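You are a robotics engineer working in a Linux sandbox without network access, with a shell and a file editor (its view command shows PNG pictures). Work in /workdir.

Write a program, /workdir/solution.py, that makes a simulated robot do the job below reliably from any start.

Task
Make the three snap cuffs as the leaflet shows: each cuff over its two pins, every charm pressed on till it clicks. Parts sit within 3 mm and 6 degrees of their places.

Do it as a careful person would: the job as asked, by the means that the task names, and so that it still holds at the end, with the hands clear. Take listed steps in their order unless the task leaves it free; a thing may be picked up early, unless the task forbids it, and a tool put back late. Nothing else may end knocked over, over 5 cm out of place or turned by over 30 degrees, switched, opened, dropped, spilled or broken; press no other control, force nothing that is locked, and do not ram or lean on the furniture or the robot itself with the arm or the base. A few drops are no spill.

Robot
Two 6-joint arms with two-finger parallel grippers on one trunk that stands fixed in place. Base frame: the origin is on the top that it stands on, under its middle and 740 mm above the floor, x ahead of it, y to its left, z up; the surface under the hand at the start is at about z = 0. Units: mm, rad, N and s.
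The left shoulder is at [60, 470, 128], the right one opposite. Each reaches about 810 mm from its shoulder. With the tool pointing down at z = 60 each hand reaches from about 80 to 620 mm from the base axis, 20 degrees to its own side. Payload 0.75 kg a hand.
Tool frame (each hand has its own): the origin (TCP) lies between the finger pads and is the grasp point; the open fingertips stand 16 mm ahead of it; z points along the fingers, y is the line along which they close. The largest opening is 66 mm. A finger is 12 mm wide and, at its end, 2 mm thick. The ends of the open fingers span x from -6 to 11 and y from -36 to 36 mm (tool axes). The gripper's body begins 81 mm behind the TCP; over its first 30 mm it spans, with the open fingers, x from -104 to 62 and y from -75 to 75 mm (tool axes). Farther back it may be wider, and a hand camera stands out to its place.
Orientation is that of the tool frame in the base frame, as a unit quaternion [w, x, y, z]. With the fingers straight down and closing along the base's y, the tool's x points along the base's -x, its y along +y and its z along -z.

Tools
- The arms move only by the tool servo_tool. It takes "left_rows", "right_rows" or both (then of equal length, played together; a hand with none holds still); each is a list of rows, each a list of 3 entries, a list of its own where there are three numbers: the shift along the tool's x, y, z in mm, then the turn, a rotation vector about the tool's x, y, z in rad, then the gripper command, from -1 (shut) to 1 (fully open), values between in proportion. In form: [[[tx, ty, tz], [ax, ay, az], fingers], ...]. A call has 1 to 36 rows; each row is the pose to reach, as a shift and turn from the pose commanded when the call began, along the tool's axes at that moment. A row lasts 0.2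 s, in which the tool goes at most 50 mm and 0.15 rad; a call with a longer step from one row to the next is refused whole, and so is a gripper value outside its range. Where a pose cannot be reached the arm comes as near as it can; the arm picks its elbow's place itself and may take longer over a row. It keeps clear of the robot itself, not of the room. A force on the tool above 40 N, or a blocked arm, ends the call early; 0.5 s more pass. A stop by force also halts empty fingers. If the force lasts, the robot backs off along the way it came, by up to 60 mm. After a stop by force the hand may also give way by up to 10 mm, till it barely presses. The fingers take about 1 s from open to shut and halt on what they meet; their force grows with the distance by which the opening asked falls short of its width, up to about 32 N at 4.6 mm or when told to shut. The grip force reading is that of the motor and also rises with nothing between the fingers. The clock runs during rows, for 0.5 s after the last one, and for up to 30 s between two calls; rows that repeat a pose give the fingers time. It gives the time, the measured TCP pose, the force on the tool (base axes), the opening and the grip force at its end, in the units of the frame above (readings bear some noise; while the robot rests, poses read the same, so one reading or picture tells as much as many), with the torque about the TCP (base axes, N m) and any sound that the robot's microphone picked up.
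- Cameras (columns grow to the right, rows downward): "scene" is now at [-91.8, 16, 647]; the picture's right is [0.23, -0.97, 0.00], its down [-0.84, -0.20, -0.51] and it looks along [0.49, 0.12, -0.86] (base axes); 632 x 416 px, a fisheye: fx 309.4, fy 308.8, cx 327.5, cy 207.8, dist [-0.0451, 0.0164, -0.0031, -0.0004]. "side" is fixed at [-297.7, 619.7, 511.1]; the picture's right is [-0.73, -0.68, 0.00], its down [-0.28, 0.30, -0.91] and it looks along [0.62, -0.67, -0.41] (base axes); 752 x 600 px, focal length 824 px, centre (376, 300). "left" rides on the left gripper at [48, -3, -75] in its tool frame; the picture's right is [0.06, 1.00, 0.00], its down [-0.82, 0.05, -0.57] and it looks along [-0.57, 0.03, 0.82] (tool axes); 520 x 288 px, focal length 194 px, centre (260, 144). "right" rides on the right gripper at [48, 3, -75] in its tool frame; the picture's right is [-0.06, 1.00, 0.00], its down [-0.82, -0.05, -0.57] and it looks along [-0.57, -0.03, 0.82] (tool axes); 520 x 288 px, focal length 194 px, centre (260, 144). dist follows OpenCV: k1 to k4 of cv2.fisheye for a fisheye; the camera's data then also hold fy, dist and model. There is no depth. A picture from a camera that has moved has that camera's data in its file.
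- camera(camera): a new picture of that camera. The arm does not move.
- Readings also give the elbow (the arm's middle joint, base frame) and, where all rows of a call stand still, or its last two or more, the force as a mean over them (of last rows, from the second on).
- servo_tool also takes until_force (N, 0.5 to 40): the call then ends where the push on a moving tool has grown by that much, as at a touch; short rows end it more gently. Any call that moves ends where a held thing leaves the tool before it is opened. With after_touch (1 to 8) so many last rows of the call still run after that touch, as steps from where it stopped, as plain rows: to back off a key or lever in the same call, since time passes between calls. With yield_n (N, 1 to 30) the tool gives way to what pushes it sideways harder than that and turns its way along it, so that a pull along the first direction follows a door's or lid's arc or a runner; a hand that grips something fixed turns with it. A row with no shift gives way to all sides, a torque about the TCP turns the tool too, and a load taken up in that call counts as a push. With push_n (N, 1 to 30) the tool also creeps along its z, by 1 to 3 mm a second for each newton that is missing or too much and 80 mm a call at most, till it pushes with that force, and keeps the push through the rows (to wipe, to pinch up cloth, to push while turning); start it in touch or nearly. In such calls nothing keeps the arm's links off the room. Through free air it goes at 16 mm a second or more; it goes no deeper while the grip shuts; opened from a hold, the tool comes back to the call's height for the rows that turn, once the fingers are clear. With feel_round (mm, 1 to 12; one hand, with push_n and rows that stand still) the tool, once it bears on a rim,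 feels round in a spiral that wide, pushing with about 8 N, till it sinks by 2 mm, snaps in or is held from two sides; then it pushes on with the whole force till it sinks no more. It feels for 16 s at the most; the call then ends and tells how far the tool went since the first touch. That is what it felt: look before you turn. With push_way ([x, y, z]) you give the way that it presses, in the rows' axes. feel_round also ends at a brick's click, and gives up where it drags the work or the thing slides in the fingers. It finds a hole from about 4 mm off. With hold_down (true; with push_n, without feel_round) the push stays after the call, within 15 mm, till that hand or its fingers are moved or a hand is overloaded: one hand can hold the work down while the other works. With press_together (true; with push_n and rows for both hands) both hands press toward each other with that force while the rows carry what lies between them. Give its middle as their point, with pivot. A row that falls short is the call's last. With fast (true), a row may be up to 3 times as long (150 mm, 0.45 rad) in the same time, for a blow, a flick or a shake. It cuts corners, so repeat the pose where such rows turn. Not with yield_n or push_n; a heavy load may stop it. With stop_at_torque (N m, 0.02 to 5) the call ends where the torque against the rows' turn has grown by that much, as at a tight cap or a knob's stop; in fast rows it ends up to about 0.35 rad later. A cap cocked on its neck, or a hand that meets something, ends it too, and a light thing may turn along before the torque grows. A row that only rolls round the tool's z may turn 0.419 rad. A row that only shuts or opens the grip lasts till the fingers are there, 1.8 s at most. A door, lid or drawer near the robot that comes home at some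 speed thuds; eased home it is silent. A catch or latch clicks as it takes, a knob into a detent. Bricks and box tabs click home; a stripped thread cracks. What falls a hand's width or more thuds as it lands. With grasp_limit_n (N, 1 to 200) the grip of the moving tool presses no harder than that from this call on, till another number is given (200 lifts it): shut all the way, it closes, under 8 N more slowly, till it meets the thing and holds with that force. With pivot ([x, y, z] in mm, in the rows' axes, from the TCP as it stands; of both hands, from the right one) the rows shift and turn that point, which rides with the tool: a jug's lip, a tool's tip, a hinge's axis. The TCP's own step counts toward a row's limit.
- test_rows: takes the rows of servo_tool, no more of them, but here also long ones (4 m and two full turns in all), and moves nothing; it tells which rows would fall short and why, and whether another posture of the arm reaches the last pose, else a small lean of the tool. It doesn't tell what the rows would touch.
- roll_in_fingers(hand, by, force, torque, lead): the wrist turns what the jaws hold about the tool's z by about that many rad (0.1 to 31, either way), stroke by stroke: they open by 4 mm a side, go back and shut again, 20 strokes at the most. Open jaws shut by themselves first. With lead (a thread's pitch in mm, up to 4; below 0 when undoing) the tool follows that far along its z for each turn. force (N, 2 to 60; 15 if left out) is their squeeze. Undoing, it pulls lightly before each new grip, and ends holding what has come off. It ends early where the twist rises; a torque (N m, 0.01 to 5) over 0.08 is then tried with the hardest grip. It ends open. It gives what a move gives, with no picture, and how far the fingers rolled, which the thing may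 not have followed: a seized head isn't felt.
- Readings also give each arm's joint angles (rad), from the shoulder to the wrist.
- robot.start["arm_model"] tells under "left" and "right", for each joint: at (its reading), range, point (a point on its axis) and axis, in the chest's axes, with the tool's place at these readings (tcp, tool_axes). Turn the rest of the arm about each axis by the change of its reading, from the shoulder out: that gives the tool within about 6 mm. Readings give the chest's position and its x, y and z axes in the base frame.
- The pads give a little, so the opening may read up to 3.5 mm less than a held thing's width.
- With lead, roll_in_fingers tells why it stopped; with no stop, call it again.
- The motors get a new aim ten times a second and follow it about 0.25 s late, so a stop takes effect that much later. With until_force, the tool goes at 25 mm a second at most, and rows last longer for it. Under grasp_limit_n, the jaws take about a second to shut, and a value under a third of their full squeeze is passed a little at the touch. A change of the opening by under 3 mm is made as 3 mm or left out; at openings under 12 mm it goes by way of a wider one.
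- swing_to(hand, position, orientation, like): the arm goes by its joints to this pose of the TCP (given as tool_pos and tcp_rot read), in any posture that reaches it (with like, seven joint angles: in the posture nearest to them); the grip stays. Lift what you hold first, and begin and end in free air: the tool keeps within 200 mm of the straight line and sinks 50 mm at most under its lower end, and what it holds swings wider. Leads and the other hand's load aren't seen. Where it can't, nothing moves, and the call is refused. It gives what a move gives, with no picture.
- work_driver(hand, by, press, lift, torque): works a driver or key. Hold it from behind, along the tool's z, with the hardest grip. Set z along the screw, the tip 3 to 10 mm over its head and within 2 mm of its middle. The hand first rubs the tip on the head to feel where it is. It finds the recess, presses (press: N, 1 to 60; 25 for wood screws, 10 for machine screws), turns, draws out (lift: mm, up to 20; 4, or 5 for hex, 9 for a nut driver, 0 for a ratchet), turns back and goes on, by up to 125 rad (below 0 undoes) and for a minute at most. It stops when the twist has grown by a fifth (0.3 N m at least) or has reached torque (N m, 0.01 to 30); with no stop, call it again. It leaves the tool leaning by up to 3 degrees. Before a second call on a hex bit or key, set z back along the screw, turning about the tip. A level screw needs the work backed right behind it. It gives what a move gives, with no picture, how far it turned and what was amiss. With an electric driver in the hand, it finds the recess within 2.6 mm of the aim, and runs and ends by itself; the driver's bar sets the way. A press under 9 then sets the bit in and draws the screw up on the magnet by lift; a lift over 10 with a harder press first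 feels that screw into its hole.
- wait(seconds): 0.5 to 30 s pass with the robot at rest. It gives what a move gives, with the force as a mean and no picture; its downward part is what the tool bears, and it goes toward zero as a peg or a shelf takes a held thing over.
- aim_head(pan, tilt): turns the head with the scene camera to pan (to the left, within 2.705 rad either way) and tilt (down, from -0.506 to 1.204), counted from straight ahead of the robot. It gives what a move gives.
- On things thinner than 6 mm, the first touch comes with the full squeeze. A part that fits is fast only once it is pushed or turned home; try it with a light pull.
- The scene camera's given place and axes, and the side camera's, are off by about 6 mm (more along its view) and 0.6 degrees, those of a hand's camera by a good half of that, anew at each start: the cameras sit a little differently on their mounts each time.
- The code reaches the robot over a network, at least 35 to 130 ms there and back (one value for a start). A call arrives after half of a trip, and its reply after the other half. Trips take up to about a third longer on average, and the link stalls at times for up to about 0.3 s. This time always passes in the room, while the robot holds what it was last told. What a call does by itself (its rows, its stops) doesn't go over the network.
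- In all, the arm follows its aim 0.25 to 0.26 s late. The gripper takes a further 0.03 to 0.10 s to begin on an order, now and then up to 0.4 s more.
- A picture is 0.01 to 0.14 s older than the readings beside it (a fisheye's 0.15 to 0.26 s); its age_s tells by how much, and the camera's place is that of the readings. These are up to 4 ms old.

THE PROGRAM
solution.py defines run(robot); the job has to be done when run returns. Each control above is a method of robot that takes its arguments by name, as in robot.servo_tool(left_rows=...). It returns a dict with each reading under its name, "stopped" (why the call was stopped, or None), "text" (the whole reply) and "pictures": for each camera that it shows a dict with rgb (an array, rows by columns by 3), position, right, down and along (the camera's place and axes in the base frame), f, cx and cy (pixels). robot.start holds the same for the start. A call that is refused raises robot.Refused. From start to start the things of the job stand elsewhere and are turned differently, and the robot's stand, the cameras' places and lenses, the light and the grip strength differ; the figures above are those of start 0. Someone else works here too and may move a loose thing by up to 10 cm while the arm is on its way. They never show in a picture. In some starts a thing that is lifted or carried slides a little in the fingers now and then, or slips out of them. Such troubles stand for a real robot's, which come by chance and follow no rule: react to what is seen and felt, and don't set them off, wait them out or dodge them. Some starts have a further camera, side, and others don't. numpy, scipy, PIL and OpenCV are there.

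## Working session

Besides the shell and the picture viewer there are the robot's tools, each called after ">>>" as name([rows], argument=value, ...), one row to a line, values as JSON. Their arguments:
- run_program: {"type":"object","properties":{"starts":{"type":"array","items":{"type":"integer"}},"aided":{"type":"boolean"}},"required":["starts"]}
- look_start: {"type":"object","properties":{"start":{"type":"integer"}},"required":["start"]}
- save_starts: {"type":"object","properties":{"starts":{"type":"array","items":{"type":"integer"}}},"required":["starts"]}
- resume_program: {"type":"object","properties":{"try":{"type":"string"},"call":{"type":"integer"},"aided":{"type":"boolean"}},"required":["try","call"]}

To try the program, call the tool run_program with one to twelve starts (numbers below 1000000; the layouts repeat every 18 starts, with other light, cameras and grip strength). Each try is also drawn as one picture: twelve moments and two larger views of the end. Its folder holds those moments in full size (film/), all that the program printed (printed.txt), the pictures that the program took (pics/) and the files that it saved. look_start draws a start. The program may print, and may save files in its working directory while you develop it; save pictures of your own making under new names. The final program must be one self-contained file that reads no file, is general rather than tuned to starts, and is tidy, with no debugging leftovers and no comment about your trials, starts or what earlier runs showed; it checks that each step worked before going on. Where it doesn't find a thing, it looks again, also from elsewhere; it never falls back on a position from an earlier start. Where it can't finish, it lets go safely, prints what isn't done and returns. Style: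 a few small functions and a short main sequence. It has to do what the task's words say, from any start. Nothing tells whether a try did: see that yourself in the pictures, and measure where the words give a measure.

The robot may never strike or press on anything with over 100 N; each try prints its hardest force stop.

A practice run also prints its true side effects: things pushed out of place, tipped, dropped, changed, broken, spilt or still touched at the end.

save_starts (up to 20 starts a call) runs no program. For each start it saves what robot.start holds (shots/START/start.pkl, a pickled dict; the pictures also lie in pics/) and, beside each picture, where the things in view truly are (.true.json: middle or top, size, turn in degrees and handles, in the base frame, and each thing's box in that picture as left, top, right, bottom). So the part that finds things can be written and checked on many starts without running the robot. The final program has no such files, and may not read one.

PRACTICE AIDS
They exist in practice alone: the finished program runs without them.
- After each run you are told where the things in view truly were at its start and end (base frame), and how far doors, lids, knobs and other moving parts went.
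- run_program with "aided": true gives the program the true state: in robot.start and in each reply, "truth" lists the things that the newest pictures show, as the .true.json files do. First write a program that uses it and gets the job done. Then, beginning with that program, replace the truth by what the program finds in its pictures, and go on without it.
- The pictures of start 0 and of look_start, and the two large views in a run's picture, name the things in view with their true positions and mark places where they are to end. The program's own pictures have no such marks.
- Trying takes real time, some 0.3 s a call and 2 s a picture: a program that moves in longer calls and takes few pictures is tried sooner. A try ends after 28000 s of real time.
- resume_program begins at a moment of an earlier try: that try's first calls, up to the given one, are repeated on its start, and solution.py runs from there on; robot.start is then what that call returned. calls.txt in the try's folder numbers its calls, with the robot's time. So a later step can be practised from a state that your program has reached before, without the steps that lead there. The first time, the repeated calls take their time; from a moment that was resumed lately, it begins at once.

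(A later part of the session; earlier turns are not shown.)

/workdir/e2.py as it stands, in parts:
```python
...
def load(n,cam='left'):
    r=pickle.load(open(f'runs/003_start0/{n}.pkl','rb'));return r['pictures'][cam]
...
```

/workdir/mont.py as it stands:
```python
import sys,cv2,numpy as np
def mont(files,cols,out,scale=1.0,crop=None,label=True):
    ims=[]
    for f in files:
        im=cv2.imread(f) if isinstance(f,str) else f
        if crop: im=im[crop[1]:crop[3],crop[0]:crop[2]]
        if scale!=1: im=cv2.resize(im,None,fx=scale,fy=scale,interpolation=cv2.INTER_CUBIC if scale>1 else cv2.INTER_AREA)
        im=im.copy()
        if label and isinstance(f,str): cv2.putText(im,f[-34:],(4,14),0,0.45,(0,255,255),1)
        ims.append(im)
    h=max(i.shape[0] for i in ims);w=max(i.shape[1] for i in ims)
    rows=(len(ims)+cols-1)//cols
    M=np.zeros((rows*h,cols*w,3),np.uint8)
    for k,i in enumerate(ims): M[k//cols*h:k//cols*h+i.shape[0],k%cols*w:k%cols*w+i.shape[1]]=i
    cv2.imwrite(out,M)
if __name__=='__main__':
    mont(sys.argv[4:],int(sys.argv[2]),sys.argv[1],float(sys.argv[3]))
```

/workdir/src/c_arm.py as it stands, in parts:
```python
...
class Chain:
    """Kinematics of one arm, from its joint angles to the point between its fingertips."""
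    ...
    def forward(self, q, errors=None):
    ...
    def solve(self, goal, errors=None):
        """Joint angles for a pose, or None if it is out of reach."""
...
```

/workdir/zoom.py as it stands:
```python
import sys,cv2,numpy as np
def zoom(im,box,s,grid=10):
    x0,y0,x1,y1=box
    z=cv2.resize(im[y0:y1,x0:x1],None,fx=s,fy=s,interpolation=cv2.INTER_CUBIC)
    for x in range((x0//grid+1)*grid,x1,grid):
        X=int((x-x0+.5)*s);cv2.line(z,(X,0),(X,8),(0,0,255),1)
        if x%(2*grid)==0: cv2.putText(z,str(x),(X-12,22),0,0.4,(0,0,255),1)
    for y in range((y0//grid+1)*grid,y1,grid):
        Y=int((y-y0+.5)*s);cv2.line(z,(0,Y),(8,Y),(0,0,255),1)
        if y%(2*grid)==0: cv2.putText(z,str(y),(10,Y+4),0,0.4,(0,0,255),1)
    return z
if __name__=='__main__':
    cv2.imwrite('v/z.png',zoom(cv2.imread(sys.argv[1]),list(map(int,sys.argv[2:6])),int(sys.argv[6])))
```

```bash
cd /workdir; cat src/c_arm.py src/d_calibrate.py
```

```text
# ---------------------------------------------------------------- the arms

BODY = np.array([[x, side * y, z] for side in (1, 0, -1) for x, y, z in
                 ((-107, 22, -118), (-95, 22, -108), (59, 75, -97), (-30, 75, -97), (-35, 35, -216), (35, 35, -216))])


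class Trouble(Exception):
    """A step did not work."""


class Chain:
    """Kinematics of one arm, from its joint angles to the point between its fingertips."""

    # Errors: six joint offsets, the hand's turn on the wrist, two sags, the arm's place on the map.
    SIGMA = np.array([0.025, 0.015, 0.015, 0.06, 0.03, 0.06, 0.005, 0.005, 0.005, 0.01, 0.01, 12, 12, 0.015])

    def __init__(self, start, side):
        model, chest = start["arm_model"][side], np.array(start["chest position"])
        self.zero, self.range = np.array(model["at"])[JOINTS], np.array(model["range"])[JOINTS]
        self.points, self.axes = np.array(model["point"])[JOINTS] + chest, unit(np.array(model["axis"])[JOINTS])
        self.tip = pose(model["tcp"] + chest, rot(rotvec(np.array(model["tool_axes"]).T))) @ TIP

    def forward(self, q, errors=None):
        T, axes, points = np.eye(4), [], []
        if errors is not None:
            q = q + errors[:6] + np.r_[0, errors[9:11] * self.forward(q)[1][2, 1:3] / 500, 0, 0, 0]
            T = pose([errors[11], errors[12] - 300 * errors[13], 0], rot(errors[13] * UP))
        for axis, point, R in zip(self.axes, self.points, rot(self.axes * (q - self.zero)[:, None])):
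            axes.append(T[:3, :3] @ axis)
            points.append(apply(T, point))
            T = T @ pose(point - R @ point, R)
        T = T @ self.tip if errors is None else T @ self.tip @ pose(R=rot(errors[6:9]))
        return T, np.vstack([np.cross(axes, T[:3, 3] - points).T, np.transpose(axes)])

    def wrist(self, T):
        return T[:3, 3] - 216 * T[:3, 2] - self.points[0]

    def solve(self, goal, errors=None):
        """Joint angles for a pose, or None if it is out of reach."""
        weight, wrist = np.array([1, 1, 1, 200, 200, 200]), self.wrist(goal)
        waist, way = np.arctan2(wrist[1], wrist[0]), np.sign(self.axes[0, 2])
        q = np.array([way * waist, 0.2, 1.4, 0, 1.4, way * wrapped(waist - np.arctan2(-goal[0, 1], goal[1, 1]))])
        for _ in range(30):
            T, J = self.forward(q, errors)
            miss, J = gap(T, goal) * weight, J * weight[:, None]
            if norm(miss) < 0.03:
                return wrapped(q)
            step = np.linalg.solve(J.T @ J + 4 * np.eye(6), J.T @ miss)
            q = q + step * min(1, 0.4 / abs(step).max())
        return None


class Hand:
    """One arm. Poses are those of the point between its fingertips, on the map of the table."""

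    def __init__(self, robot, side, table):
        self.robot, self.side, self.table, self.chain = robot, side, table, Chain(robot.start, side)
        self.sign = 1 if side == "left" else -1
        self.reply, self.width, self.clicked, self.parked = robot.start, 66.0, False, False
        self.errors, self.sightings = np.zeros(len(Chain.SIGMA)), []
        self.aim, self.doubt = self.read_pose(), 10.0
        self.mount = inv(self.aim) @ camera_pose(robot.start["pictures"][side])

    def read(self, name):
        return np.array(self.reply[f"{self.side}_{name}"])

    def joints(self):
        return self.read("joint angles")[JOINTS]

    def read_pose(self):
        w, x, y, z = self.read("tcp_rot")
        return pose(self.read("tool_pos"), Rotation.from_quat([x, y, z, w]).as_matrix()) @ TIP

    def remainder(self):
        return inv(self.chain.forward(self.joints())[0]) @ self.read_pose()

    def pose(self):
        return self.chain.forward(self.joints(), self.errors)[0] @ self.remainder()

    def bearing(self, point):
        """The yaw, in degrees, at which the hand points away from its shoulder."""
        x, y, _ = point - self.chain.points[0]
        return np.degrees(np.arctan2(y, x))

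    def look(self):
        view = View(self.robot.camera(camera=self.side)["pictures"][self.side], self.pose() @ self.mount)
        for side in (1, -1):
            view.hide(apply(self.pose(), (FINGER_SHADOW + [0, self.read("width") / 2, 0]) * [1, side, 1]))
        view.free[250:] = 0
        return view

    def friction(self, q):
        """How far the aim must lie from each joint to hold it, and how much farther to move it."""
        reach = norm(self.chain.wrist(self.chain.forward(q)[0])[:2])
        return np.array([0, 0.0146 - 5.6e-5 * reach, 0, 0, 0, 0]), np.array([2.5, 7 + 0.029 * reach, 6, 2.5, 3.5, 3.5]) * 1e-3

    def rows(self, aims):
        steps = [TIP @ inv(self.aim) @ aim @ inv(TIP) for aim in aims]
        return [[T[:3, 3].tolist(), rotvec(T).tolist(), self.width / 33 - 1] for T in steps]

    def send(self, aims, **options):
        """Play the aims; tells whether all were played."""
        self.parked = False
        for i in range(0, len(aims), 36):
            self.reply = self.robot.servo_tool(**{self.side + "_rows": self.rows(aims[i:i + 36])}, **options)
            self.aim = aims[i:i + 36][-1]
            self.clicked |= any(line.startswith("heard") and "snap" in line for line in self.reply["text"].splitlines())
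            if self.reply["stopped"] or "out of reach" in self.reply["text"]:
                self.aim, self.doubt = self.chain.forward(self.joints() + self.friction(self.joints())[0])[0], 10.0
                return False
        return True

    def path(self, start, q0, q1, speed):
        """A straight way to the joint angles q1 that turns the hand as the joints do."""
        begin, end = self.chain.forward(q0)[0], self.chain.forward(q1)[0]
        count = int(max(norm(gap(start, end)[:3]) / speed, norm(gap(start, end)[3:]) / 0.1, norm(q1 - q0) / 0.11)) + 1
        return [pose(start[:3, 3] + t * gap(start, end)[:3], rot((1 - t) * gap(begin, start)[3:]) @ self.chain.forward(q0 + t * (q1 - q0))[0][:3, :3])
                for t in np.arange(1, count + 1) / count]

    def joints_for(self, goal):
        q = self.chain.solve(goal @ inv(self.remainder()), self.errors)
        if q is None:
            raise Trouble(f"the {self.side} hand cannot reach {goal[:3, 3].round()}")
        return q

    def move(self, *goals, speed=35, touching=False):
        """Go through the poses, with the joints' friction allowed for; gives the miss at the last."""
        aims, q, start = [self.aim], self.joints(), self.pose()
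        for goal in goals:
            last, q = q, self.joints_for(goal)
            (rest, band), way = self.friction(q), np.clip((q - last) / 0.002, -1, 1)
            aims += self.path(aims[-1], last, q + rest + band * way, speed)
        if self.send(aims[1:] + aims[-1:] * 3 + [self.chain.forward(q + rest)[0]]) and not touching:
            # The commanded pose cannot be read, so each free move refines the estimate of it.
            self.doubt += 0.06 + (norm(gap(start, goals[-1])[:3]) / 300) ** 2
            self.doubt /= 1 + self.doubt
            self.aim = self.chain.forward(q + rest + self.doubt * (self.joints() - q) * (abs(way) == 1))[0]
        return gap(self.pose(), goals[-1])

    def settle(self, goal, within=0.6, level=1.5, turn=0.02):
        """Repeat a move until the hand stands right across, in height and in yaw."""
        for _ in range(8):
            miss = gap(self.pose(), goal)
            if norm(miss[:2]) < within and abs(miss[2]) < level and abs(miss[5]) < turn:
                break
            self.move(shifted(goal, -UP * miss[2] * (abs(miss[2]) < 0.7 * level)))
        return gap(self.pose(), goal)

    def grip(self, width):
        self.width = width
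        self.send([self.aim] * 3)
        return float(self.read("width"))

    def lift(self, height, speed=15):
        self.move(shifted(self.pose(), UP * height), speed=speed)

    def fits(self, goal):
        """Whether the pose suits the joints and keeps the hand's body clear."""
        if norm(self.chain.wrist(goal)) > 590 or not self.table.clear(apply(goal, BODY)):
            return False
        q = self.chain.solve(goal, self.errors)
        return q is not None and (abs(q - self.chain.range.mean(1)) < np.diff(self.chain.range)[:, 0] / 2 - 0.08).all()

    def plan(self, *goals, height=65):
        """A way up, across and down to the first pose from which the others can be reached, or None."""
        if not all(self.fits(goal) for goal in goals):
            return None
        up, down = (shifted(T, UP * max(0, height - T[2, 3])) for T in (self.pose(), goals[0]))
        hub = [280, 220 * self.sign, height + 20]
        for way in ([up, down], [up, pose(hub, up), pose(hub, down), down]):
            if all(self.chain.solve(T, self.errors) is not None for T in way) and self.in_reach(way + list(goals)):
                return way + [goals[0]]
        return None

    def in_reach(self, goals):
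        aims, q = [self.aim], self.joints()
        for goal in goals:
            last, q = q, self.joints_for(goal)
            aims += self.path(aims[-1], last, q, 35)[::-3][::-1]
        return "every row is in reach" in self.robot.test_rows(**{self.side + "_rows": self.rows(aims[1:][-36:])})["text"]

    def travel(self, *goals, height=65):
        """Go to the first pose if all can be reached."""
        way = self.plan(*goals, height=height)
        return way is not None and norm(self.move(*way)[:3]) < 25

    def park(self):
        if not self.parked:
            goal = pose([300, 470 * self.sign, 260], downward(0))
            if not self.travel(goal, height=90):
                self.move(shifted(self.pose(), UP * 40), goal)
            self.parked = True


# ---------------------------------------------------------------- calibration

def calibrate_camera(hand):
    """Find where the camera sits on the hand, from the fingers' outlines at two openings."""
    views, fingers = [], []
    for width in (66, 24):
        finger = FINGER + [0, hand.grip(width) / 2, 0]
        fingers.append(np.concatenate([finger[:, ::-1], finger * [1, -1, 1]]))
        views.append(View(hand.look().picture, hand.mount))
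    tint = np.tile(DARK, (len(fingers[0]), 1))

    def outline(x):
        uv = views[0].project(apply(hand.mount @ inv(hand.mount @ nudge(x)), np.concatenate(fingers)))
        return uv + x[6] * normals(uv)[:, None]

    def each(uv, normal):
        return zip(views, np.split(uv, 2), np.split(normal, 2))

    def score(x):
        uv = outline(x)
        return sum(np.minimum(view.contrast(p, n, tint), 0.15).sum() for view, p, n in each(uv[:, 0], normals(uv)))

    def measure(uv, normal, reach):
        return np.hstack([view.edges(p, n, tint, reach) for view, p, n in each(uv, normal)]) * [[1], [3]]

    across = np.arange(-7.5, 8, 1.5)
    x = max((np.r_[d, 0, 0, 0, 0] for d in itertools.product(across, across, range(-12, 13, 4))), key=score)
    x, _, agree = fit(outline, measure, [3, 3, 5, 0.005, 0.005, 0.005, 0.4], (3, 2, 2, 2), x)
    if agree.mean() > 0.85:
        hand.mount = hand.mount @ nudge(x)
    return agree.mean() > 0.85


def learn(hand, jig, seen, information):
    """Refit the arm's errors, so that all sightings of the jig so far put it in its place."""
    noise = np.diag([0.4, 0.4, 0.4, 0.002, 0.002, 0.002]) ** 2
    weight = np.linalg.cholesky(inv(inv(information + 1e-4 * np.eye(6)) + noise)).T
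    hand.sightings.append((hand.joints(), hand.remainder() @ inv(hand.pose()) @ seen, weight))

    def misses(x):
        return np.concatenate([x] + [w @ gap(np.eye(4), inv(jig) @ hand.chain.forward(q, x * Chain.SIGMA)[0] @ T) for q, T, w in hand.sightings])

    hand.errors = least_squares(misses, hand.errors / Chain.SIGMA, loss="soft_l1", f_scale=2, max_nfev=6).x * Chain.SIGMA


def calibrate(hand, jig):
    """Look at the jig from several sides to learn how far the arm truly is from its readings."""
    postures = ((-5, 110, 140, -90, 10), (30, 50, 110, -50, 10), (-10, 110, 75, -90, 0), (-45, 0, 120, 0, 30),
                (-35, -30, 75, 25, 10), (0, 20, 75, -60, -15), (20, 30, 110, -150, 20))
    mounted = False
    for x, y, z, yaw, lean in postures:
        goal = jig @ pose([x, y * hand.sign, z], downward(yaw * hand.sign, lean))
        if hand.chain.solve(goal, hand.errors) is None:
            continue
        hand.travel(goal, 0)
        mounted = mounted or calibrate_camera(hand)
        if mounted:
            hand.grip(66) if hand.width < 66 else None
            seen, information, share = locate(hand.look(), jig_model(), jig, [15, 15, 15, 0.08, 0.08, 0.08], 12 if len(hand.sightings) > 1 else 30)
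            if share > 0.6:
                learn(hand, jig, seen, information)
    if len(hand.sightings) < 3:
        raise Trouble(f"the {hand.side} hand could not be calibrated on the jig")


def survey(robot, hands):
    """A picture of the whole table, with both arms out of the way."""
    for hand in hands:
        if hand.pose()[1, 3] * hand.sign < 450 or hand.pose()[2, 3] < 200:
            hand.park()
    robot.aim_head(pan=0, tilt=1.05)
    robot.wait(seconds=0.5)
    picture = robot.camera(camera="scene")["pictures"]["scene"]
    return View(picture, camera_pose(picture))
```

```bash
cd /workdir; cat src/e_charmvision.py src/dbg.py; cat load.py replay.py
```

```text
# ---------------------------------------------------------------- seeing charms
# A charm's frame lies in the middle of the bright face that it turns upward, with z out of that face.

RIM = 9.5
TILTS = [UP] + [rot(a * UP) @ rot([0, 0.5, 0]) @ UP for a in np.arange(8) * np.pi / 4]
HUES = {"red": (2, -1, -1), "yellow": (1.1, 0.9, -2), "green": (-1.3, 2, -0.7), "teal": (-2, 1, 1), "purple": (0.3, -2, 1.7)}


def facing(point, axis):
    turn = np.cross(UP, axis)
    return pose(point, rot(unit(turn) * np.arctan2(norm(turn), axis[2])))


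def rim_scores(view, points):
    """How much like a bright, round rim the picture is at each point."""
    scores = []
    for axis in TILTS:
        ring = apply(facing([0, 0, 0], axis), circle(0, RIM, 0, 24))
        uv, normal = view.project(points[..., None, :] + ring[:, 0]), normals(view.project(ring + points.reshape(-1, 3).mean(0)))
        across, along = view.contrast(uv, normal, BRIGHT), view.contrast(uv, normal[:, ::-1] * [1, -1], BRIGHT)
        scores.append((np.clip(across - 1.5 * abs(along), -0.15, 0.2) * sample(view.free, uv)).mean(-1) / 0.2)
    return np.max(scores, 0)


def spot(view, point, reach, least=0.45):
    """Middles of the rims within reach of a point, taken to be at its height; the nearest comes first."""
    steps = np.arange(-reach, reach + 0.1, 1.0)
    grid = np.stack(np.meshgrid(steps, steps, [0]), -1)[:, :, 0] + point
    score = rim_scores(view, grid)
    score = score + 0.01 * cv2.GaussianBlur(score, (0, 0), 1)
    peaks = grid[(score == cv2.dilate(score, np.ones((21, 21)))) & (score > least)]
    return sorted(peaks, key=lambda p: norm(p - point))


def fit_rim(views, points, sigma_z, sigma_tilt=0.5):
    """Pose of a rim from views in which it was spotted at these points, and the share of edges that agree."""
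    ring, count = circle(0, 1, 0, 36), len(views)
    rays = [unit(p - view.camera[:3, 3]) for view, p in zip(views, points)]
    across = [np.eye(3) - np.outer(r, r) for r in rays] + [np.outer(UP, UP) / sigma_z ** 2]
    middle = np.linalg.solve(sum(across), sum(a @ p for a, p in zip(across, list(points) + [points[-1]])))
    tint = np.tile(BRIGHT, (len(ring), 1))
    sigma = np.r_[10, 10, sigma_z, sigma_tilt, sigma_tilt, 0.3, np.full(2 * count, 0.7)]

    def outline(x):
        rim = apply(pose(middle + x[:3], rot([x[3], x[4], 0])), ring * (RIM + x[5]))
        return np.concatenate([view.project(rim) + shift for view, shift in zip(views, x[6:].reshape(-1, 2))])

    def measure(uv, normal, reach):
        return np.hstack([view.edges(p, n, tint, reach) for view, p, n in zip(views, np.split(uv, count), np.split(normal, count))])

    def attempt(axis):
        x = np.r_[0, 0, 0, np.cross(UP, axis)[:2], 0, np.ravel([v.project(p) - v.project(middle) for v, p in zip(views, points)])]
        x, _, agree = fit(outline, measure, sigma, (3, 2, 1.5, 1.5), x)
        uv = outline(x)
        offset, weight = measure(uv[:, 0], normals(uv), 1.5)
        return (weight / (1 + (offset / 0.5) ** 2)).mean(), x, agree.mean()

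    _, x, share = max((attempt(axis) for axis in TILTS[:1] + TILTS[1::2] * (sigma_tilt > 0.1)), key=lambda a: a[0])
    return pose(middle + x[:3], rot([x[3], x[4], 0])), share


def looks(view, T):
    """The colour of a dome's most vivid part, and how uneven its middle is, as it is where a stud shows."""
    def patch(radii):
        points = np.concatenate([circle(0, r, 2, 16)[:, 0] for r in radii])
        return points, sample(view.image, view.project(apply(T, points)))[:, :3]

    colours = patch((2, 4, 5.5, 6.5))[1]
    hues = colours - colours.mean(1, keepdims=True)
    points, colours = patch((1, 2, 3, 4, 5))
    uneven = colours.mean(1) - points @ np.linalg.lstsq(points, colours.mean(1), rcond=None)[0]
    return np.r_[hues[np.argsort(norm(hues, axis=1))[-24:]].mean(0), uneven.std()]


def colour_of(views, T):
    *hue, uneven = np.median([looks(view, T) for view in views], 0)
    if norm(hue) > 0.3:
        return max(HUES, key=lambda name: unit(HUES[name]) @ hue)
    return "upside down" if uneven > 0.035 else "white"


def crowding(views, places):
    """How unlike plain ground the two fingers' places look."""
    costs = []
    for view in views:
        uv = view.project(places)
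        tones = toned(sample(view.image, uv)[..., :3])
        edges = sum(np.maximum(norm(np.diff(tones, axis=axis), axis=-1) - 0.04, 0).mean() for axis in (1, 2))
        if sample(view.free, uv).min() > 0.5:
            costs.append(10 * edges + max(norm(tones[0].mean((0, 1)) - tones[1].mean((0, 1))) - 0.15, 0))
    return np.mean(costs) if costs else 0.5


def finger_places(point, yaw):
    x, y = np.meshgrid(np.linspace(-6, 6, 9), np.linspace(12.5, 20, 6))
    return apply(pose(point, rot(np.radians(yaw) * UP)), [np.stack([x, side * y, 0 * x], -1) for side in (1, -1)])
import pickle
np.set_printoptions(precision=2, suppress=True, linewidth=200)
DEG=np.array([1,1,1,57.3,57.3,57.3])
def said(h): return [l for l in h.reply['text'].split('\n') if not l.startswith(('left','right','clock','chest','head'))]
def state(h,tag): print(tag,h.pose()[:3,3],'w',h.read('width'),'F',h.read('force'),h.reply['stopped'],said(h))
def keep(name,**k): pickle.dump({a:(dict(picture=b.picture,camera=b.camera,free=b.free>0) if isinstance(b,View) else b) for a,b in k.items()},open(name+'.pkl','wb'))
N=[0];LOG=[]
def kp(**k): keep('k%03d'%N[0],**k);N[0]+=1
_send=Hand.send
def send_(s,aims,**o):
    _send(s,aims,**o);r={k:v for k,v in s.reply.items() if k!='pictures'};LOG.append(dict(side=s.side,aim=s.aim,r=r,o=o,rem=s.remainder(),pose=s.pose(),bias=s.bias.copy()))
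Hand.send=send_
def dump(robot): pickle.dump(dict(log=LOG,start={k:v for k,v in robot.start.items() if k!='pictures'}),open('log.pkl','wb'))
import glob,pickle,time
for f in sorted(glob.glob('/workdir/src/[a-h]_*.py')): exec(compile(open(f).read(),f,'exec'))
from dev import S7,data,bgr,mont,zoom,crop
np.set_printoptions(precision=2, suppress=True, linewidth=200)
def got(path):
    k=pickle.load(open(path,'rb'))
    for a,b in k.items():
        if isinstance(b,dict) and 'camera' in b: k[a]=View(b['picture'],b['camera']);k[a].free=b['free'].astype('f4')
    return k
def draw(v,Xs,s=2,box=(0,0,520,250)):
    im=cv2.resize(v.picture['rgb'][box[1]:box[3],box[0]:box[2],::-1],None,fx=s,fy=s,interpolation=cv2.INTER_CUBIC)
    for X,col in zip(Xs,[(0,0,255),(255,0,0),(0,200,0),(0,255,255)]*9):
        uv=v.project(X[:,0] if X.ndim==3 else X)
        for u in uv[sample(v.free,uv)>.5]: cv2.circle(im,tuple(((u-box[:2]+.5)*s).astype(int)),1,col,-1)
    return im
def charms7():
    out=pickle.load(open('/workdir/charms7.pkl','rb'))
    for k in out:
        b=k['v'];k['v']=View(b['picture'],b['camera']);k['v'].free=b['free'].astype('f4')
    return out
from load import *
MOUNTS=pickle.load(open('mounts7.pkl','rb'))
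class Fake:
    def __init__(s,start): s.start=start
    def camera(s,camera): return {'pictures':{camera:s.pic}}
def hand_at(h,d):
    h.reply=d['r'];h.robot.pic=d['pic'];return h.look()
def hands(s,D):
    out={}
    for side in ('left','right'):
        h=Hand(Fake(D['start']),side);h.mount=inv(TIP)@MOUNTS[s,side];out[side]=h
    return out
if __name__=='__main__':
    res={}
    for s in S7:
        D=data(s);H=hands(s,D);d=D['data'][0];jig=Map(View(d['pic'],camera_pose(d['pic'])),10).find_jig()[0];o=''
        for d in D['data']:
            if d['tag']=='jig':
                h=H[d['cam']];seen,info,share=locate(hand_at(h,d),jig_model(),jig,[15,15,15,.08,.08,.08],12 if len(h.sightings)>1 else 30)
                o+=' %s%.0f(%.0f)'%(h.side[0] if not h.sightings else '',share*100,norm(gap(jig,seen)[:3]))
                if share>.6: learn(h,jig,seen,info)
        print(s,o);res[s]=dict(jig=jig,**{k:h.errors for k,h in H.items()})
    pickle.dump(res,open('cal7b.pkl','wb'))
```

```bash
cd /workdir; cat src/x4.py src/x5.py src/x6.py; cat src_old1/c_arm.py | sed -n 40,200p
```

```text
def find_rings(view,colour,guess,sigma,search):
    return locate(view,tinted(rings(colour,sockets(colour),apply(inv(guess),view.camera[:3,3]))),guess,sigma,search)
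def run(robot):
    L,R=Hand(robot,'left'),Hand(robot,'right')
    scene=survey(robot,(L,R));jig,_=Map(scene,10).find_jig();calibrate(L,jig);print((L.errors/Chain.SIGMA).round(1))
    m=Map(scene,21);n=0
    for colour in CUFFS:
        cuff=shifted(m.find_cuff(colour)[0],UP*16);O=pose(R=downward(0))
        L.width=40;L.travel(shifted(cuff@O,UP*60),90)
        for h,s in ((25,24),(0,8)):
            v=L.look();c2,_,sh=find_rings(v,colour,cuff,[10,10,1.5,.01,.01,.06],s);print(colour,'share %.2f'%sh,gap(cuff,c2)*DEG);cuff=c2;keep('c%d'%n,v=v,T=cuff,colour=colour);n+=1
            L.width=38;print(L.settle(shifted(cuff@O,UP*(h-2)),1.5 if h else 1)*DEG)
        L.grip(0);state(L,'grip');held=inv(L.pose())@cuff
        L.move(shifted(L.pose(),UP*45),speed=15)
        goal=seat(jig,colour)@pose(R=rot(UP*np.pi))
        L.move(shifted(goal@inv(held),[-40,40,70]),shifted(goal@inv(held),UP*25),speed=25)
        for h in (25,13):
            v=L.look();c2,_,sh=find_rings(v,colour,L.pose()@held,[3,1,2,.02,.05,.02],6);print('held share %.2f'%sh,gap(held,inv(L.pose())@c2)*DEG);held=inv(L.pose())@c2
            v.hide(apply(c2,[[x,y,4] for x,y in ((-104,-14),(104,-14),(104,14),(-104,14))if 1]).clip(-1e9,1e9)) if 0 else None
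            j2,_,sh=locate(v,jig_model(list(CUFFS)[:list(CUFFS).index(colour)+1]),jig,[2,2,2,.006,.006,.006],4);print('jig share %.2f'%sh,gap(jig,j2)*DEG)
            keep('c%d'%n,v=v,T=c2,colour=colour,jig=j2);n+=1
            goal=seat(j2,colour)@pose(R=rot(UP*np.pi))
            print(L.settle(shifted(goal@inv(held),UP*12),.5,.004)*DEG)
        L.move(shifted(goal@inv(held),-UP*1),speed=2.5);state(L,'down');print(gap(goal,L.pose()@held)*DEG)
        keep('c%d'%n,v=L.look(),T=L.pose()@held,colour=colour,jig=j2);n+=1
        L.grip(36);L.move(shifted(L.pose(),UP*40));keep('c%d'%n,v=L.look(),T=goal,colour=colour,jig=j2);n+=1
    L.park()
def find_rings(view,colour,guess,sigma,search,places=None):
    return locate(view,tinted(rings(colour,sockets(colour) if places is None else places,apply(inv(guess),view.camera[:3,3]))),guess,sigma,search)
def lay(L,m,jig,colour):
    cuff=shifted(m.find_cuff(colour)[0],UP*16);O=pose(R=downward(0))
    L.width=40;L.travel(shifted(cuff@O,UP*60),90)
    for h,s in ((25,24),(0,8)):
        cuff,_,sh=find_rings(L.look(),colour,cuff,[10,10,1.5,.01,.01,.06],s)
        L.width=38;L.settle(shifted(cuff@O,UP*(h-2)),1.5 if h else 1)
    L.grip(0);held=inv(L.pose())@cuff
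    L.move(shifted(L.pose(),UP*45),speed=15)
    goal=seat(jig,colour)@pose(R=rot(UP*np.pi))
    L.move(shifted(goal@inv(held),[-40,40,70]),shifted(goal@inv(held),UP*25),speed=25)
    for h in (25,13):
        v=L.look();c2,_,sh=find_rings(v,colour,L.pose()@held,[3,1,2,.02,.05,.02],6);held=inv(L.pose())@c2
        j2,_,sh=locate(v,jig_model(list(CUFFS)[:list(CUFFS).index(colour)+1]),jig,[2,2,2,.006,.006,.006],4)
        goal=seat(j2,colour)@pose(R=rot(UP*np.pi))
        L.settle(shifted(goal@inv(held),UP*12),.5,.004)
    L.move(shifted(goal@inv(held),-UP*1),speed=2.5);print(colour,gap(goal,L.pose()@held)*DEG)
    L.grip(36);L.move(shifted(L.pose(),UP*40))
def run(robot):
    L,R=Hand(robot,'left'),Hand(robot,'right')
    scene=survey(robot,(L,R));jig,_=Map(scene,10).find_jig();L.leaflet=R.leaflet=Map(scene,0).find_leaflet(jig)[0]
    calibrate(R,jig);R.park();calibrate(L,jig)
    lay(L,Map(scene,21),jig,'brown');L.park()
    for k,(xy,yaw,lean) in enumerate((((179,-102),30,0),((328,-213),40,-10),((395,-201),40,-20))):
        p=apply(jig,[xy[0]-305,xy[1]+10,9.5]);O=downward(yaw,lean)
        R.width=66;R.travel(pose(p+UP*45,O));vs,ps=[],[]
        for d in (0,55,-55):
            if d: R.move(pose(p+UP*40+O[:,1]*d,O))
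            v=R.look();p1,sc=spot(v,p,8 if d else 20);vs+=[v];ps+=[p1];p=p if d else p1
        T,sh,dr=fit_rim(vs,ps);print('rim',T[:3,3],T[:3,2],sh,dr)
        R.width=32;R.move(pose(T[:3,3]+UP*18,O));v=R.look();p1,sc=spot(v,T[:3,3],4);T2,sh,dr=fit_rim([v],[p1],.3);print('near',T2[:3,3]-T[:3,3],sh);kp(v=v,T=T2)
        g=pose(T2[:3,3]-UP*6,O);print(R.settle(shifted(g,UP*12),1)*DEG,R.settle(g,1)*DEG)
        R.grip(0);state(R,'grip');held=inv(R.pose())@T2
        R.move(shifted(R.pose(),UP*40))
        v=R.look();q=apply(R.pose(),held[:3,3]);H,sh,dr=fit_rim([v],[q],1);print('held',held[:3,3],(inv(R.pose())@H)[:3,3],(inv(R.pose())@H)[:3,2],sh,dr);kp(v=v,T=H);held=inv(R.pose())@H
        cuff=seat(jig,'brown');O=downward(55,0);x=sockets('brown')[k];O=downward(55,lean)
        def goal(h): return pose(apply(cuff,[x,0,13.5+h])-O@held[:3,3],O)
        print('can',R.can(goal(30),goal(0)));R.travel(goal(35),70);v=R.look();c2,_,sh=find_rings(v,'brown',cuff,[3,3,.5,.003,.003,.01],6,sockets('brown')[k:]);print('rings',sh,gap(cuff,c2)*DEG);cuff=c2;kp(v=v,T=cuff)
        print(R.settle(goal(7),.6)*DEG);R.move(goal(2.5),speed=2.5);state(R,'touch');print(gap(goal(0),R.pose())*DEG)
        for i in range(7 if k<2 else 2):
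            R.send([shifted(R.aim,-UP*3)]*3);print(i,gap(goal(0),R.pose())*DEG,R.read('force'),said(R),[k for k in R.reply if 'sound' in k])
        if k==0: print(R.reply['text'],list(R.reply))
        kp(v=R.look());R.move(R.pose())
        R.grip(28);R.move(shifted(R.pose(),UP*30));kp(v=R.look(),T=cuff)
    R.park()
    dump(robot)
def find_rings(view,colour,guess,sigma,search,places=None):
    return locate(view,tinted(rings(colour,sockets(colour) if places is None else places,apply(inv(guess),view.camera[:3,3]))),guess,sigma,search)
def lay(L,m,jig,colour):
    cuff=shifted(m.find_cuff(colour)[0],UP*16);O=pose(R=downward(0))
    L.width=40;L.travel(shifted(cuff@O,UP*60),90)
    for h,s in ((25,24),(0,8)):
        cuff,_,sh=find_rings(L.look(),colour,cuff,[10,10,1.5,.01,.01,.06],s)
        L.width=38;L.settle(shifted(cuff@O,UP*(h-2)),1.5 if h else 1)
    L.grip(0);held=inv(L.pose())@cuff
    L.move(shifted(L.pose(),UP*45),speed=15)
    goal=seat(jig,colour)@pose(R=rot(UP*np.pi))
    L.move(shifted(goal@inv(held),[-40,40,70]),shifted(goal@inv(held),UP*25),speed=25)
    for h in (25,13):
        v=L.look();c2,_,sh=find_rings(v,colour,L.pose()@held,[3,1,2,.02,.05,.02],6);held=inv(L.pose())@c2
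        j2,_,sh=locate(v,jig_model(list(CUFFS)[:list(CUFFS).index(colour)+1]),jig,[2,2,2,.006,.006,.006],4)
        goal=seat(j2,colour)@pose(R=rot(UP*np.pi))
        L.settle(shifted(goal@inv(held),UP*12),.5,.004)
    L.move(shifted(goal@inv(held),-UP*1),speed=2.5);print(colour,gap(goal,L.pose()@held)*DEG)
    L.grip(36);L.move(shifted(L.pose(),UP*40))
def run(robot):
    L,R=Hand(robot,'left'),Hand(robot,'right')
    scene=survey(robot,(L,R));jig,_=Map(scene,10).find_jig();L.leaflet=R.leaflet=Map(scene,0).find_leaflet(jig)[0]
    calibrate(R,jig);R.park();calibrate(L,jig)
    lay(L,Map(scene,21),jig,'brown');L.park()
    def tr(): return [(x['centre'],x['tilt']) for x in R.robot.camera(camera='right').get('truth',[]) if 'yellow snap' in x['name'] or 'brown leather' in x['name']]
    def press(F):
        for i in range(12):
            f=R.read('force')[2]
            if f>F: break
            R.send([shifted(R.aim,-UP*np.clip((F-f)/1.3,1.5,10)*t) for t in (.5,1,1,1)])
        return f
    p=apply(jig,[179-305,-102+10,9.5]);O=downward(30,-10)
    R.width=66;R.travel(pose(p+UP*45,O));vs,ps=[],[]
    for d in (0,55,-55):
        if d: R.move(pose(p+UP*40+O[:,1]*d,O))
        v=R.look();p1,sc=spot(v,p,8 if d else 20);vs+=[v];ps+=[p1];p=p if d else p1
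    T,sh,dr=fit_rim(vs,ps);print('rim',T[:3,3],T[:3,2],sh,dr);T[2,3]=9.5
    R.width=32;R.move(pose(T[:3,3]+UP*18,O));v=R.look();p1,sc=spot(v,T[:3,3],4);T2,sh,dr=fit_rim([v],[p1],.3)
    g=pose(T2[:3,3]-UP*6,O);R.settle(shifted(g,UP*12),1);R.settle(g,1)
    R.grip(0);held=inv(R.pose())@T2;held[1,3]=0;print(held[:3,3])
    R.move(shifted(R.pose(),UP*40))
    cuff=seat(jig,'brown');O=downward(55,-10);x=0
    def goal(h,d=(0,0)): return pose(apply(cuff,[x+d[0],d[1],13.5+h])-O@held[:3,3],O)
    R.travel(shifted(goal(30),-15*rot(np.radians(55)*UP)[:,0]*-1),70);v=R.look();c2,_,sh=find_rings(v,'brown',cuff,[3,3,.5,.003,.003,.01],6);print('rings',sh,gap(cuff,c2)*DEG);cuff=c2;kp(v=v,T=cuff)
    def rel(): return apply(inv(cuff),apply(R.pose(),held[:3,3]))-[x,0,13.5]
    for d in ((0,0),(1,0),(-1,0),(0,1),(0,-1),(2,0),(-2,0),(0,2),(0,-2),(3,0),(-3,0),(0,3),(0,-3)):
        R.settle(goal(6,d),.5);a=rel();R.move(goal(-3,d),speed=2);b=rel();press(6);print(d,a,b,rel(),tr());R.move(shifted(R.pose(),UP*8))
    R.settle(goal(6),.5);R.move(goal(-3),speed=2);print(rel());R.move(R.pose());R.grip(27);R.move(goal(25));kp(v=R.look(),T=cuff)
    for F in (8,12,16,20,25,30):
        R.grip(0);top=pose(apply(cuff,[x,0,17]),O);R.settle(shifted(top,UP*5),.7);R.move(top,speed=2);f=press(F);print(F,f,gap(top,R.pose())*DEG,said(R),tr(),end=' ')
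        R.move(R.pose());R.move(shifted(top,UP*12));R.grip(27);R.settle(goal(8),1);R.settle(goal(0),1);R.grip(0);P=R.pose();R.move(shifted(P,UP*4));t=tr();print('pull',gap(P,R.pose())[2],t);kp(v=R.look(),T=cuff)
        R.move(shifted(P,-UP*2),speed=2);R.move(R.pose());R.grip(27);R.move(goal(25))
        if t[0][0][2]>24 : break
    R.settle(goal(8),1);R.settle(goal(0),1);R.grip(0);P=R.pose()
    for a in (.05,.1,.15,.2,0,-.1,-.2):
        R.move(pose(P[:3,3],rot(a*UP)@P[:3,:3]));print(a,gap(P,R.pose())[5],R.read('ft_torque'),[(x['yaw']) for x in R.reply.get('truth',[]) if 'yellow snap' in x['name']])
    R.grip(27);R.move(goal(25));R.park();dump(robot)
        """Joint angles for a pose, or None if it is out of reach."""
        weight, wrist = np.array([1, 1, 1, 200, 200, 200]), self.wrist(goal)
        waist = np.arctan2(wrist[1], wrist[0])
        roll = (waist - np.arctan2(-goal[0, 1], goal[1, 1]) + np.pi) % (2 * np.pi) - np.pi
        q = np.array([waist, 0.2, 1.4, 0, 1.4, roll])
        for _ in range(30):
            T, J = self.forward(q, errors)
            miss, J = gap(T, goal) * weight, J * weight[:, None]
            if norm(miss) < 0.03:
                return q
            step = np.linalg.solve(J.T @ J + 4 * np.eye(6), J.T @ miss)
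            q = q + step * min(1, 0.4 / abs(step).max())
        return None


class Hand:
    def __init__(self, robot, side):
        self.robot, self.side, self.chain = robot, side, Chain(robot.start, side)
        self.sign = 1 if side == "left" else -1
        self.reply, self.width, self.bias = robot.start, 66.0, np.zeros(6)
        self.errors, self.sightings = np.zeros(len(Chain.SIGMA)), []
        self.aim, self.leaflet = self.read_pose(), pose([2000, 0, 0])
        self.mount = inv(self.aim) @ camera_pose(robot.start["pictures"][side])

    def read(self, name):
        return np.array(self.reply[f"{self.side}_{name}"])

    def joints(self):
        return self.read("joint angles")[JOINTS]

    def read_pose(self):
        w, x, y, z = self.read("tcp_rot")
        return pose(self.read("tool_pos"), Rotation.from_quat([x, y, z, w]).as_matrix()) @ TIP

    def remainder(self):
        return inv(self.chain.forward(self.joints())[0]) @ self.read_pose()

    def pose(self):
        return self.chain.forward(self.joints(), self.errors)[0] @ self.remainder()

    def look(self):
        view = View(self.robot.camera(camera=self.side)["pictures"][self.side], self.pose() @ self.mount)
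        for side in (1, -1):
            view.hide(apply(self.pose(), (FINGER_SHADOW + [0, self.read("width") / 2, 0]) * [1, side, 1]))
        view.free[250:] = 0
        return view

    def friction(self, q):
        """How far the aim must lie from each joint to hold it, and how much farther to move it."""
        reach = norm(self.chain.wrist(self.chain.forward(q)[0])[:2])
        return self.bias + [0, 0.0146 - 5.6e-5 * reach, 0, 0, 0, 0], np.array([2.5, 7 + 0.029 * reach, 6, 2.5, 3.5, 3.5]) * 1e-3

    def rows(self, aims):
        steps = [TIP @ inv(self.aim) @ aim @ inv(TIP) for aim in aims]
        return [[T[:3, 3].tolist(), rotvec(T).tolist(), self.width / 33 - 1] for T in steps]

    def send(self, aims, **options):
        for i in range(0, len(aims), 30):
            part = aims[i:i + 30]
            self.reply = self.robot.servo_tool(**{self.side + "_rows": self.rows(part)}, **options)
            self.aim = part[-1]
            if self.reply["stopped"] or "out of reach" in self.reply["text"] or "push_n" in options:
                self.aim = self.chain.forward(self.joints() + self.friction(self.joints())[0])[0]
                break

    def path(self, start, q0, q1, speed):
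        """A straight way to the joint angles q1 that turns the hand as the joints do."""
        begin, end = self.chain.forward(q0)[0], self.chain.forward(q1)[0]
        count = int(max(norm(gap(start, end)[:3]) / speed, norm(gap(start, end)[3:]) / 0.1, norm(q1 - q0) / 0.11)) + 1
        return [pose(start[:3, 3] + t * gap(start, end)[:3], rot((1 - t) * gap(begin, start)[3:]) @ self.chain.forward(q0 + t * (q1 - q0))[0][:3, :3])
                for t in np.arange(1, count + 1) / count]

    def joints_for(self, goal):
        q = self.chain.solve(goal @ inv(self.remainder()), self.errors)
        if q is None:
            raise Trouble(f"the {self.side} hand cannot reach {goal[:3, 3].round()}")
        return q

    def move(self, *goals, speed=35, **options):
        """Go through the poses, with the joints' friction allowed for; gives the miss at the last."""
        aims, q = [self.aim], self.joints()
        for goal in goals:
            last, q = q, self.joints_for(goal)
            (rest, band), way = self.friction(q), np.clip((q - last) / 0.002, -1, 1)
            aims += self.path(aims[-1], last, q + rest + band * way, speed)
        self.send(aims[1:] + aims[-1:] * 3 + [self.chain.forward(q + rest)[0]], **options)
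        if not self.reply["stopped"]:
            self.bias += 0.25 * np.clip(self.joints_for(goals[-1]) - self.joints(), -0.01, 0.01) * (abs(way) == 1)
        return gap(self.pose(), goals[-1])

    def settle(self, goal, within=0.6, turn=0.02):
        """Repeat a move until the hand stands right across, and about right in height."""
        for _ in range(8):
            miss = gap(self.pose(), goal)
            if norm(miss[:2]) < within and abs(miss[2]) < 1.5 and abs(miss[5]) < turn:
                break
            self.move(shifted(goal, -UP * miss[2] * (abs(miss[2]) < 1)))
        return gap(self.pose(), goal)

    def grip(self, width, **options):
        self.width = width
        self.send([self.aim] * 3, **options)
        return float(self.read("width"))

    def fits(self, goal):
        """Whether the pose suits the joints and keeps the hand's body off the table and the leaflet."""
        body = apply(goal, BODY)
        into = apply(inv(self.leaflet), body)
        if body[:, 2].min() < 12 or ((into[:, 0] > 0.2 * into[:, 2] - 15) & (abs(into[:, 1]) < 240)).any():
            return False
        q = self.chain.solve(goal, self.errors) if norm(self.chain.wrist(goal)) < 596 else None
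        return q is not None and (abs(q - self.chain.range.mean(1)) < np.diff(self.chain.range)[:, 0] / 2 - 0.08).all()

    def route(self, goal, height):
        """Up, across and down."""
        ends = [next((R for h in (height, 0.75 * height) if self.fits(R := shifted(T, UP * max(0, h - T[2, 3])))), None) for T in (self.pose(), goal)]
        return [T for T in ends if T is not None] + [goal]

    def can(self, *goals, height=90):
        """Whether the hand can travel to the first pose and move on through the others."""
        if not all(self.fits(goal) for goal in goals):
            return False
        aims, q = [self.aim], self.joints()
        for goal in self.route(goals[0], height) + list(goals[1:]):
            last, q = q, self.joints_for(goal)
            aims += self.path(aims[-1], last, q, 35)[::-4][::-1]
        return "every row is in reach" in self.robot.test_rows(**{self.side + "_rows": self.rows(aims[1:][-36:])})["text"]

    def travel(self, goal, height=90):
        return self.move(*self.route(goal, height))

    def park(self):
        self.travel(pose([300, 470 * self.sign, 260], downward(0)))
```

View /workdir/start0/pics/000_scene.png

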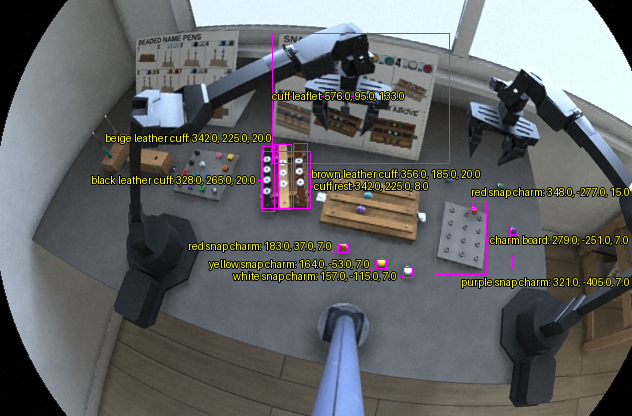

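View /workdir/start0/pics/000_side.png

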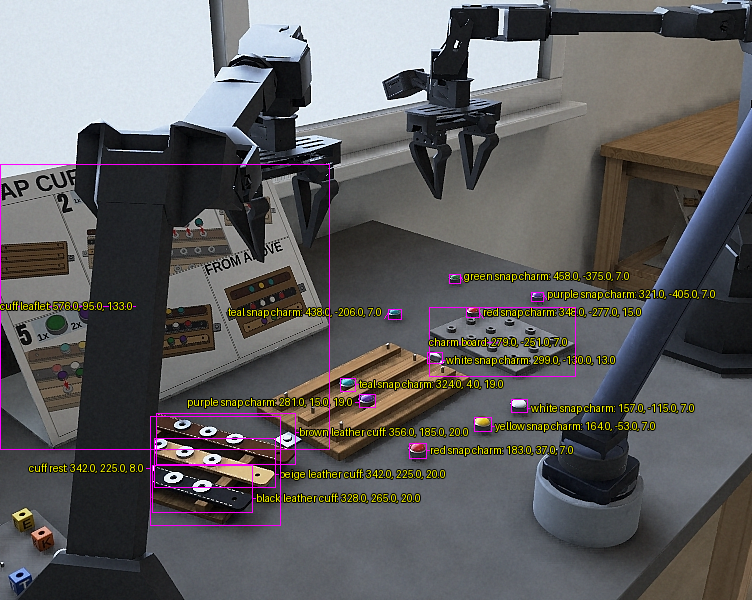

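```bash
cd /workdir; cat dev.py | head -60; python - <<'E'
import json,glob
for s in range(18):
    th={}
    for f in glob.glob(f'shots/{s}/pics/*.true.json')+glob.glob(f'shots/{s}/*.true.json'):
        d=json.load(open(f))
        if s==0 and not th: print(str(d)[:600])
        for t in (d if isinstance(d,list) else d.get('things',[])):
            th[(t['name'],tuple(t.get('centre',t.get('middle',[0]))))]=t
    print(s,len([1 for k in th if 'snap charm' in k[0]]),' '.join('%s(%d,%d,%d%s)'%(k[0][:2],*k[1],(',t%d'%t['tilt']) if t.get('tilt',0)>4 else '') for k,t in sorted(th.items()) if 'snap charm' in k[0]), [ (k[0][:7],k[1]) for k in th if 'board' in k[0] or 'jig' in k[0]])
E
```

```text
import pickle,glob,cv2,numpy as np
from mont import mont
from zoom import zoom
np.set_printoptions(precision=2, suppress=True, linewidth=200)
S7=[0,1,3,4,6,7,9,10,12,15,16,17]
def data(s,run='007'): return pickle.load(open(f'/workdir/runs/{run}_start{s}/data.pkl','rb'))
def bgr(d): return np.ascontiguousarray(d['pic']['rgb'][...,::-1])
def proj0(p,X):
    R=np.array([p['right'],p['down'],p['along']]).T
    c=(np.array(X,float)-p['position'])@R
    return c[...,:2]/c[...,2:]*p['f']+[p['cx']-.5,p['cy']-.5]
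def crop(im,c,r,s):
    return cv2.resize(cv2.getRectSubPix(im,(2*r,2*r),(float(c[0]),float(c[1]))),None,fx=s,fy=s,interpolation=cv2.INTER_CUBIC)
{'time_s': 0.0, 'things': [{'name': 'brown leather cuff', 'centre': [356.0, 185.0, 20.0], 'size': [204.0, 24.0, 7.0], 'yaw': 19.0, 'tilt': 0, 'foot_top_z': [16.0, 23.0], 'box': [156, 413, 295, 464]}, {'name': 'black leather cuff', 'centre': [328.0, 265.0, 20.0], 'size': [204.0, 24.0, 7.0], 'yaw': 19.0, 'tilt': 0, 'foot_top_z': [16.0, 23.0], 'box': [152, 465, 252, 512]}, {'name': 'beige leather cuff', 'centre': [342.0, 225.0, 20.0], 'size': [204.0, 24.0, 7.0], 'yaw': 19.0, 'tilt': 0, 'foot_top_z': [16.0, 23.0], 'box': [154, 438, 275, 487]}, {'name': 'teal snap charm', 'centre': [324.0, 4.0, 19.
0 10 gr(458,-375,7) pu(281,15,19) pu(321,-405,7) re(183,37,7) re(348,-277,15) te(324,4,19) te(438,-206,7) wh(157,-115,7) wh(299,-130,13,t30) ye(164,-53,7) [('charm b', (279.0, -251.0, 7.0))]
1 10 gr(356,-415,7) pu(285,-20,19) pu(433,-118,7) re(95,23,7) re(155,-232,7) te(186,-5,7,t24) te(423,-219,7) wh(160,41,7) wh(411,-56,7) ye(148,-177,7) [('charm b', (310.0, -245.0, 7.0))]
2 10 gr(254,-162,7) pu(398,44,7) pu(429,-5,7) re(254,-281,15) re(404,-169,7) te(120,-271,7) te(195,-112,7) wh(131,-54,7) wh(240,57,19) ye(430,-217,7) [('charm b', (286.0, -264.0, 7.0))]
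3 10 gr(387,-288,15,t29) pu(213,-129,7) pu(467,-221,7) re(68,-162,7) re(201,24,7) te(404,-363,8,t37) te(462,-96,7) wh(186,-216,7) wh(292,-321,15,t29) ye(409,-184,7) [('charm b', (327.0, -291.0, 7.0))]
4 9 gr(265,-146,15) pu(211,-15,7,t180) pu(384,-366,7) re(195,14,7) te(328,-213,7) te(407,-18,7) wh(68,-265,7) wh(395,-201,7) ye(179,-102,7) [('charm b', (206.0, -221.0, 7.0))]
5 10 gr(282,-146,19) pu(215,-472,7) pu(234,-426,7) re(95,-158,7) re(144,-87,7) te(232,-33,19) te(301,-419,7) wh(98,-78,7) wh(388,68,7) ye(405,-97,7) []
6 10 gr(466,-176,7) pu(171,-353,7) pu(197,-172,7) re(135,-242,7) re(475,-273,7) te(426,-301,8,t34) te(480,-131,7) wh(188,118,7) wh(434,-25,7) ye(132,-70,7) [('charm b', (334.0, -254.0, 7.0))]
7 10 gr(429,-196,7,t180) pu(416,76,7) pu(460,10,7) re(67,-132,7) re(325,-138,7,t23) te(103,24,7) te(323,-370,7) wh(179,-78,7) wh(437,-116,7) ye(490,-306,7) [('charm b', (328.0, -250.0, 7.0))]
8 10 gr(324,-91,19) pu(188,-67,7) pu(361,-274,15) re(60,-149,7) re(74,-298,7) te(312,-338,7) te(449,-110,7) wh(158,37,7) wh(405,-134,7) ye(482,-368,7) []
9 10 gr(160,-307,7) pu(173,-358,7) pu(424,-261,7) re(288,-156,7,t180) re(370,14,19) te(425,-6,7) te(498,-161,7) wh(216,66,7) wh(401,-111,7,t180) ye(158,-124,7) [('charm b', (310.0, -245.0, 7.0))]
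10 10 gr(425,-22,7) pu(141,-140,7) pu(453,-287,7) re(209,75,7,t180) re(319,-182,15,t27) te(369,-381,7) te(435,-186,7) wh(153,-94,7) wh(420,-226,7) ye(120,-216,7) [('charm b', (306.0, -231.0, 7.0))]
11 10 gr(182,-177,7) pu(154,-309,7) pu(275,-249,15) re(118,-146,7) re(330,-29,19) te(354,-331,7) te(408,-105,7) wh(147,-94,7) wh(414,29,7) ye(214,-88,7) []
12 10 gr(124,-54,7) pu(437,-157,7) pu(476,-275,7,t180) re(441,-84,7) re(442,33,7) te(193,-320,7) te(351,-233,15,t24) wh(147,-136,7) wh(238,-95,19) ye(254,-255,7) [('charm b', (370.0, -261.0, 7.0))]
13 10 gr(332,23,19) pu(108,-199,7) pu(432,26,7) re(429,120,7) re(510,-236,7) te(212,3,7) te(313,-236,15) wh(459,-203,7) wh(475,-320,7) ye(92,-245,7) [('charm b', (310.0, -245.0, 7.0))]
14 10 gr(148,-305,7) pu(326,-389,7) pu(481,-254,7) re(177,-125,7) re(255,-236,15) te(397,-129,7) te(431,-355,7) wh(308,-225,18) wh(469,-209,7) ye(178,-234,7) []
15 10 gr(304,-251,15,t23) pu(167,-33,7) pu(214,-89,7) re(109,-123,7) re(439,19,7) te(376,-380,7) te(428,-351,7) wh(92,-268,7) wh(440,-84,7) ye(349,-224,15,t27) [('charm b', (332.0, -233.0, 7.0))]
16 10 gr(391,-191,7) pu(67,-329,7) pu(332,-380,7,t180) re(337,-140,7) re(531,-260,7) te(135,-88,7) te(305,-404,7) wh(123,-273,7) wh(400,-75,7) ye(330,-183,7) [('charm b', (260.0, -295.0, 7.0))]
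17 10 gr(418,-146,7) pu(142,-346,7) pu(174,-234,7) re(200,-10,7) re(321,-352,15) te(185,-193,7) te(407,20,7) wh(81,-93,7) wh(214,-120,7) ye(212,64,7,t180) [('charm b', (345.0, -289.0, 7.0))]
```

```bash
cd /workdir; ls runs/*/log.pkl; cat > t.py <<'E'
from load import *
for f in sorted(glob.glob('runs/*/log.pkl'))[-6:]:
    D=pickle.load(open(f,'rb'))
    if 'arm_model' not in D['start']: print(f,'no model'); continue
    ch=Chain(D['start'],'right');A=[];B=[]
    for l in D['log']:
        if l['side']!='right' or l['r']['stopped']: continue
        q=np.array(l['r']['right_joint angles'])[JOINTS];qa=ch.solve(l['aim']@inv(l['rem']))
        if qa is None: continue
        T,J=ch.forward(q);F=np.array(l['r']['right_force']);M=np.array(l['r']['right_ft_torque'])*1000
        M=M+np.cross(-T[:3,:3]@TIP[:3,3],F)
        A.append(J.T@np.r_[F,M]/1000);B.append(qa-q)
    A,B=np.array(A),np.array(B);print(f,len(A))
    for j in range(6):
        p=np.polyfit(A[:,j],B[:,j],1);print('  j',j,'rad/Nm %.4f off %.4f'%tuple(p),'range',A[:,j].min().round(2),A[:,j].max().round(2),'res %.4f'%np.std(B[:,j]-np.polyval(p,A[:,j])))
E
python t.py
```

```text
runs/003_start0/log.pkl
runs/004_start1/log.pkl
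runs/009_start3/log.pkl
runs/010_start0/log.pkl
runs/010_start3/log.pkl
runs/010_start9/log.pkl
runs/011_start3/log.pkl
runs/012_start0/log.pkl
runs/015_start4/log.pkl
runs/019_start4/log.pklTraceback (most recent call last):
  File "/workdir/t.py", line 4, in <module>
    if 'arm_model' not in D['start']: print(f,'no model'); continue
                          ~^^^^^^^^^
TypeError: list indices must be integers or slices, not str
```

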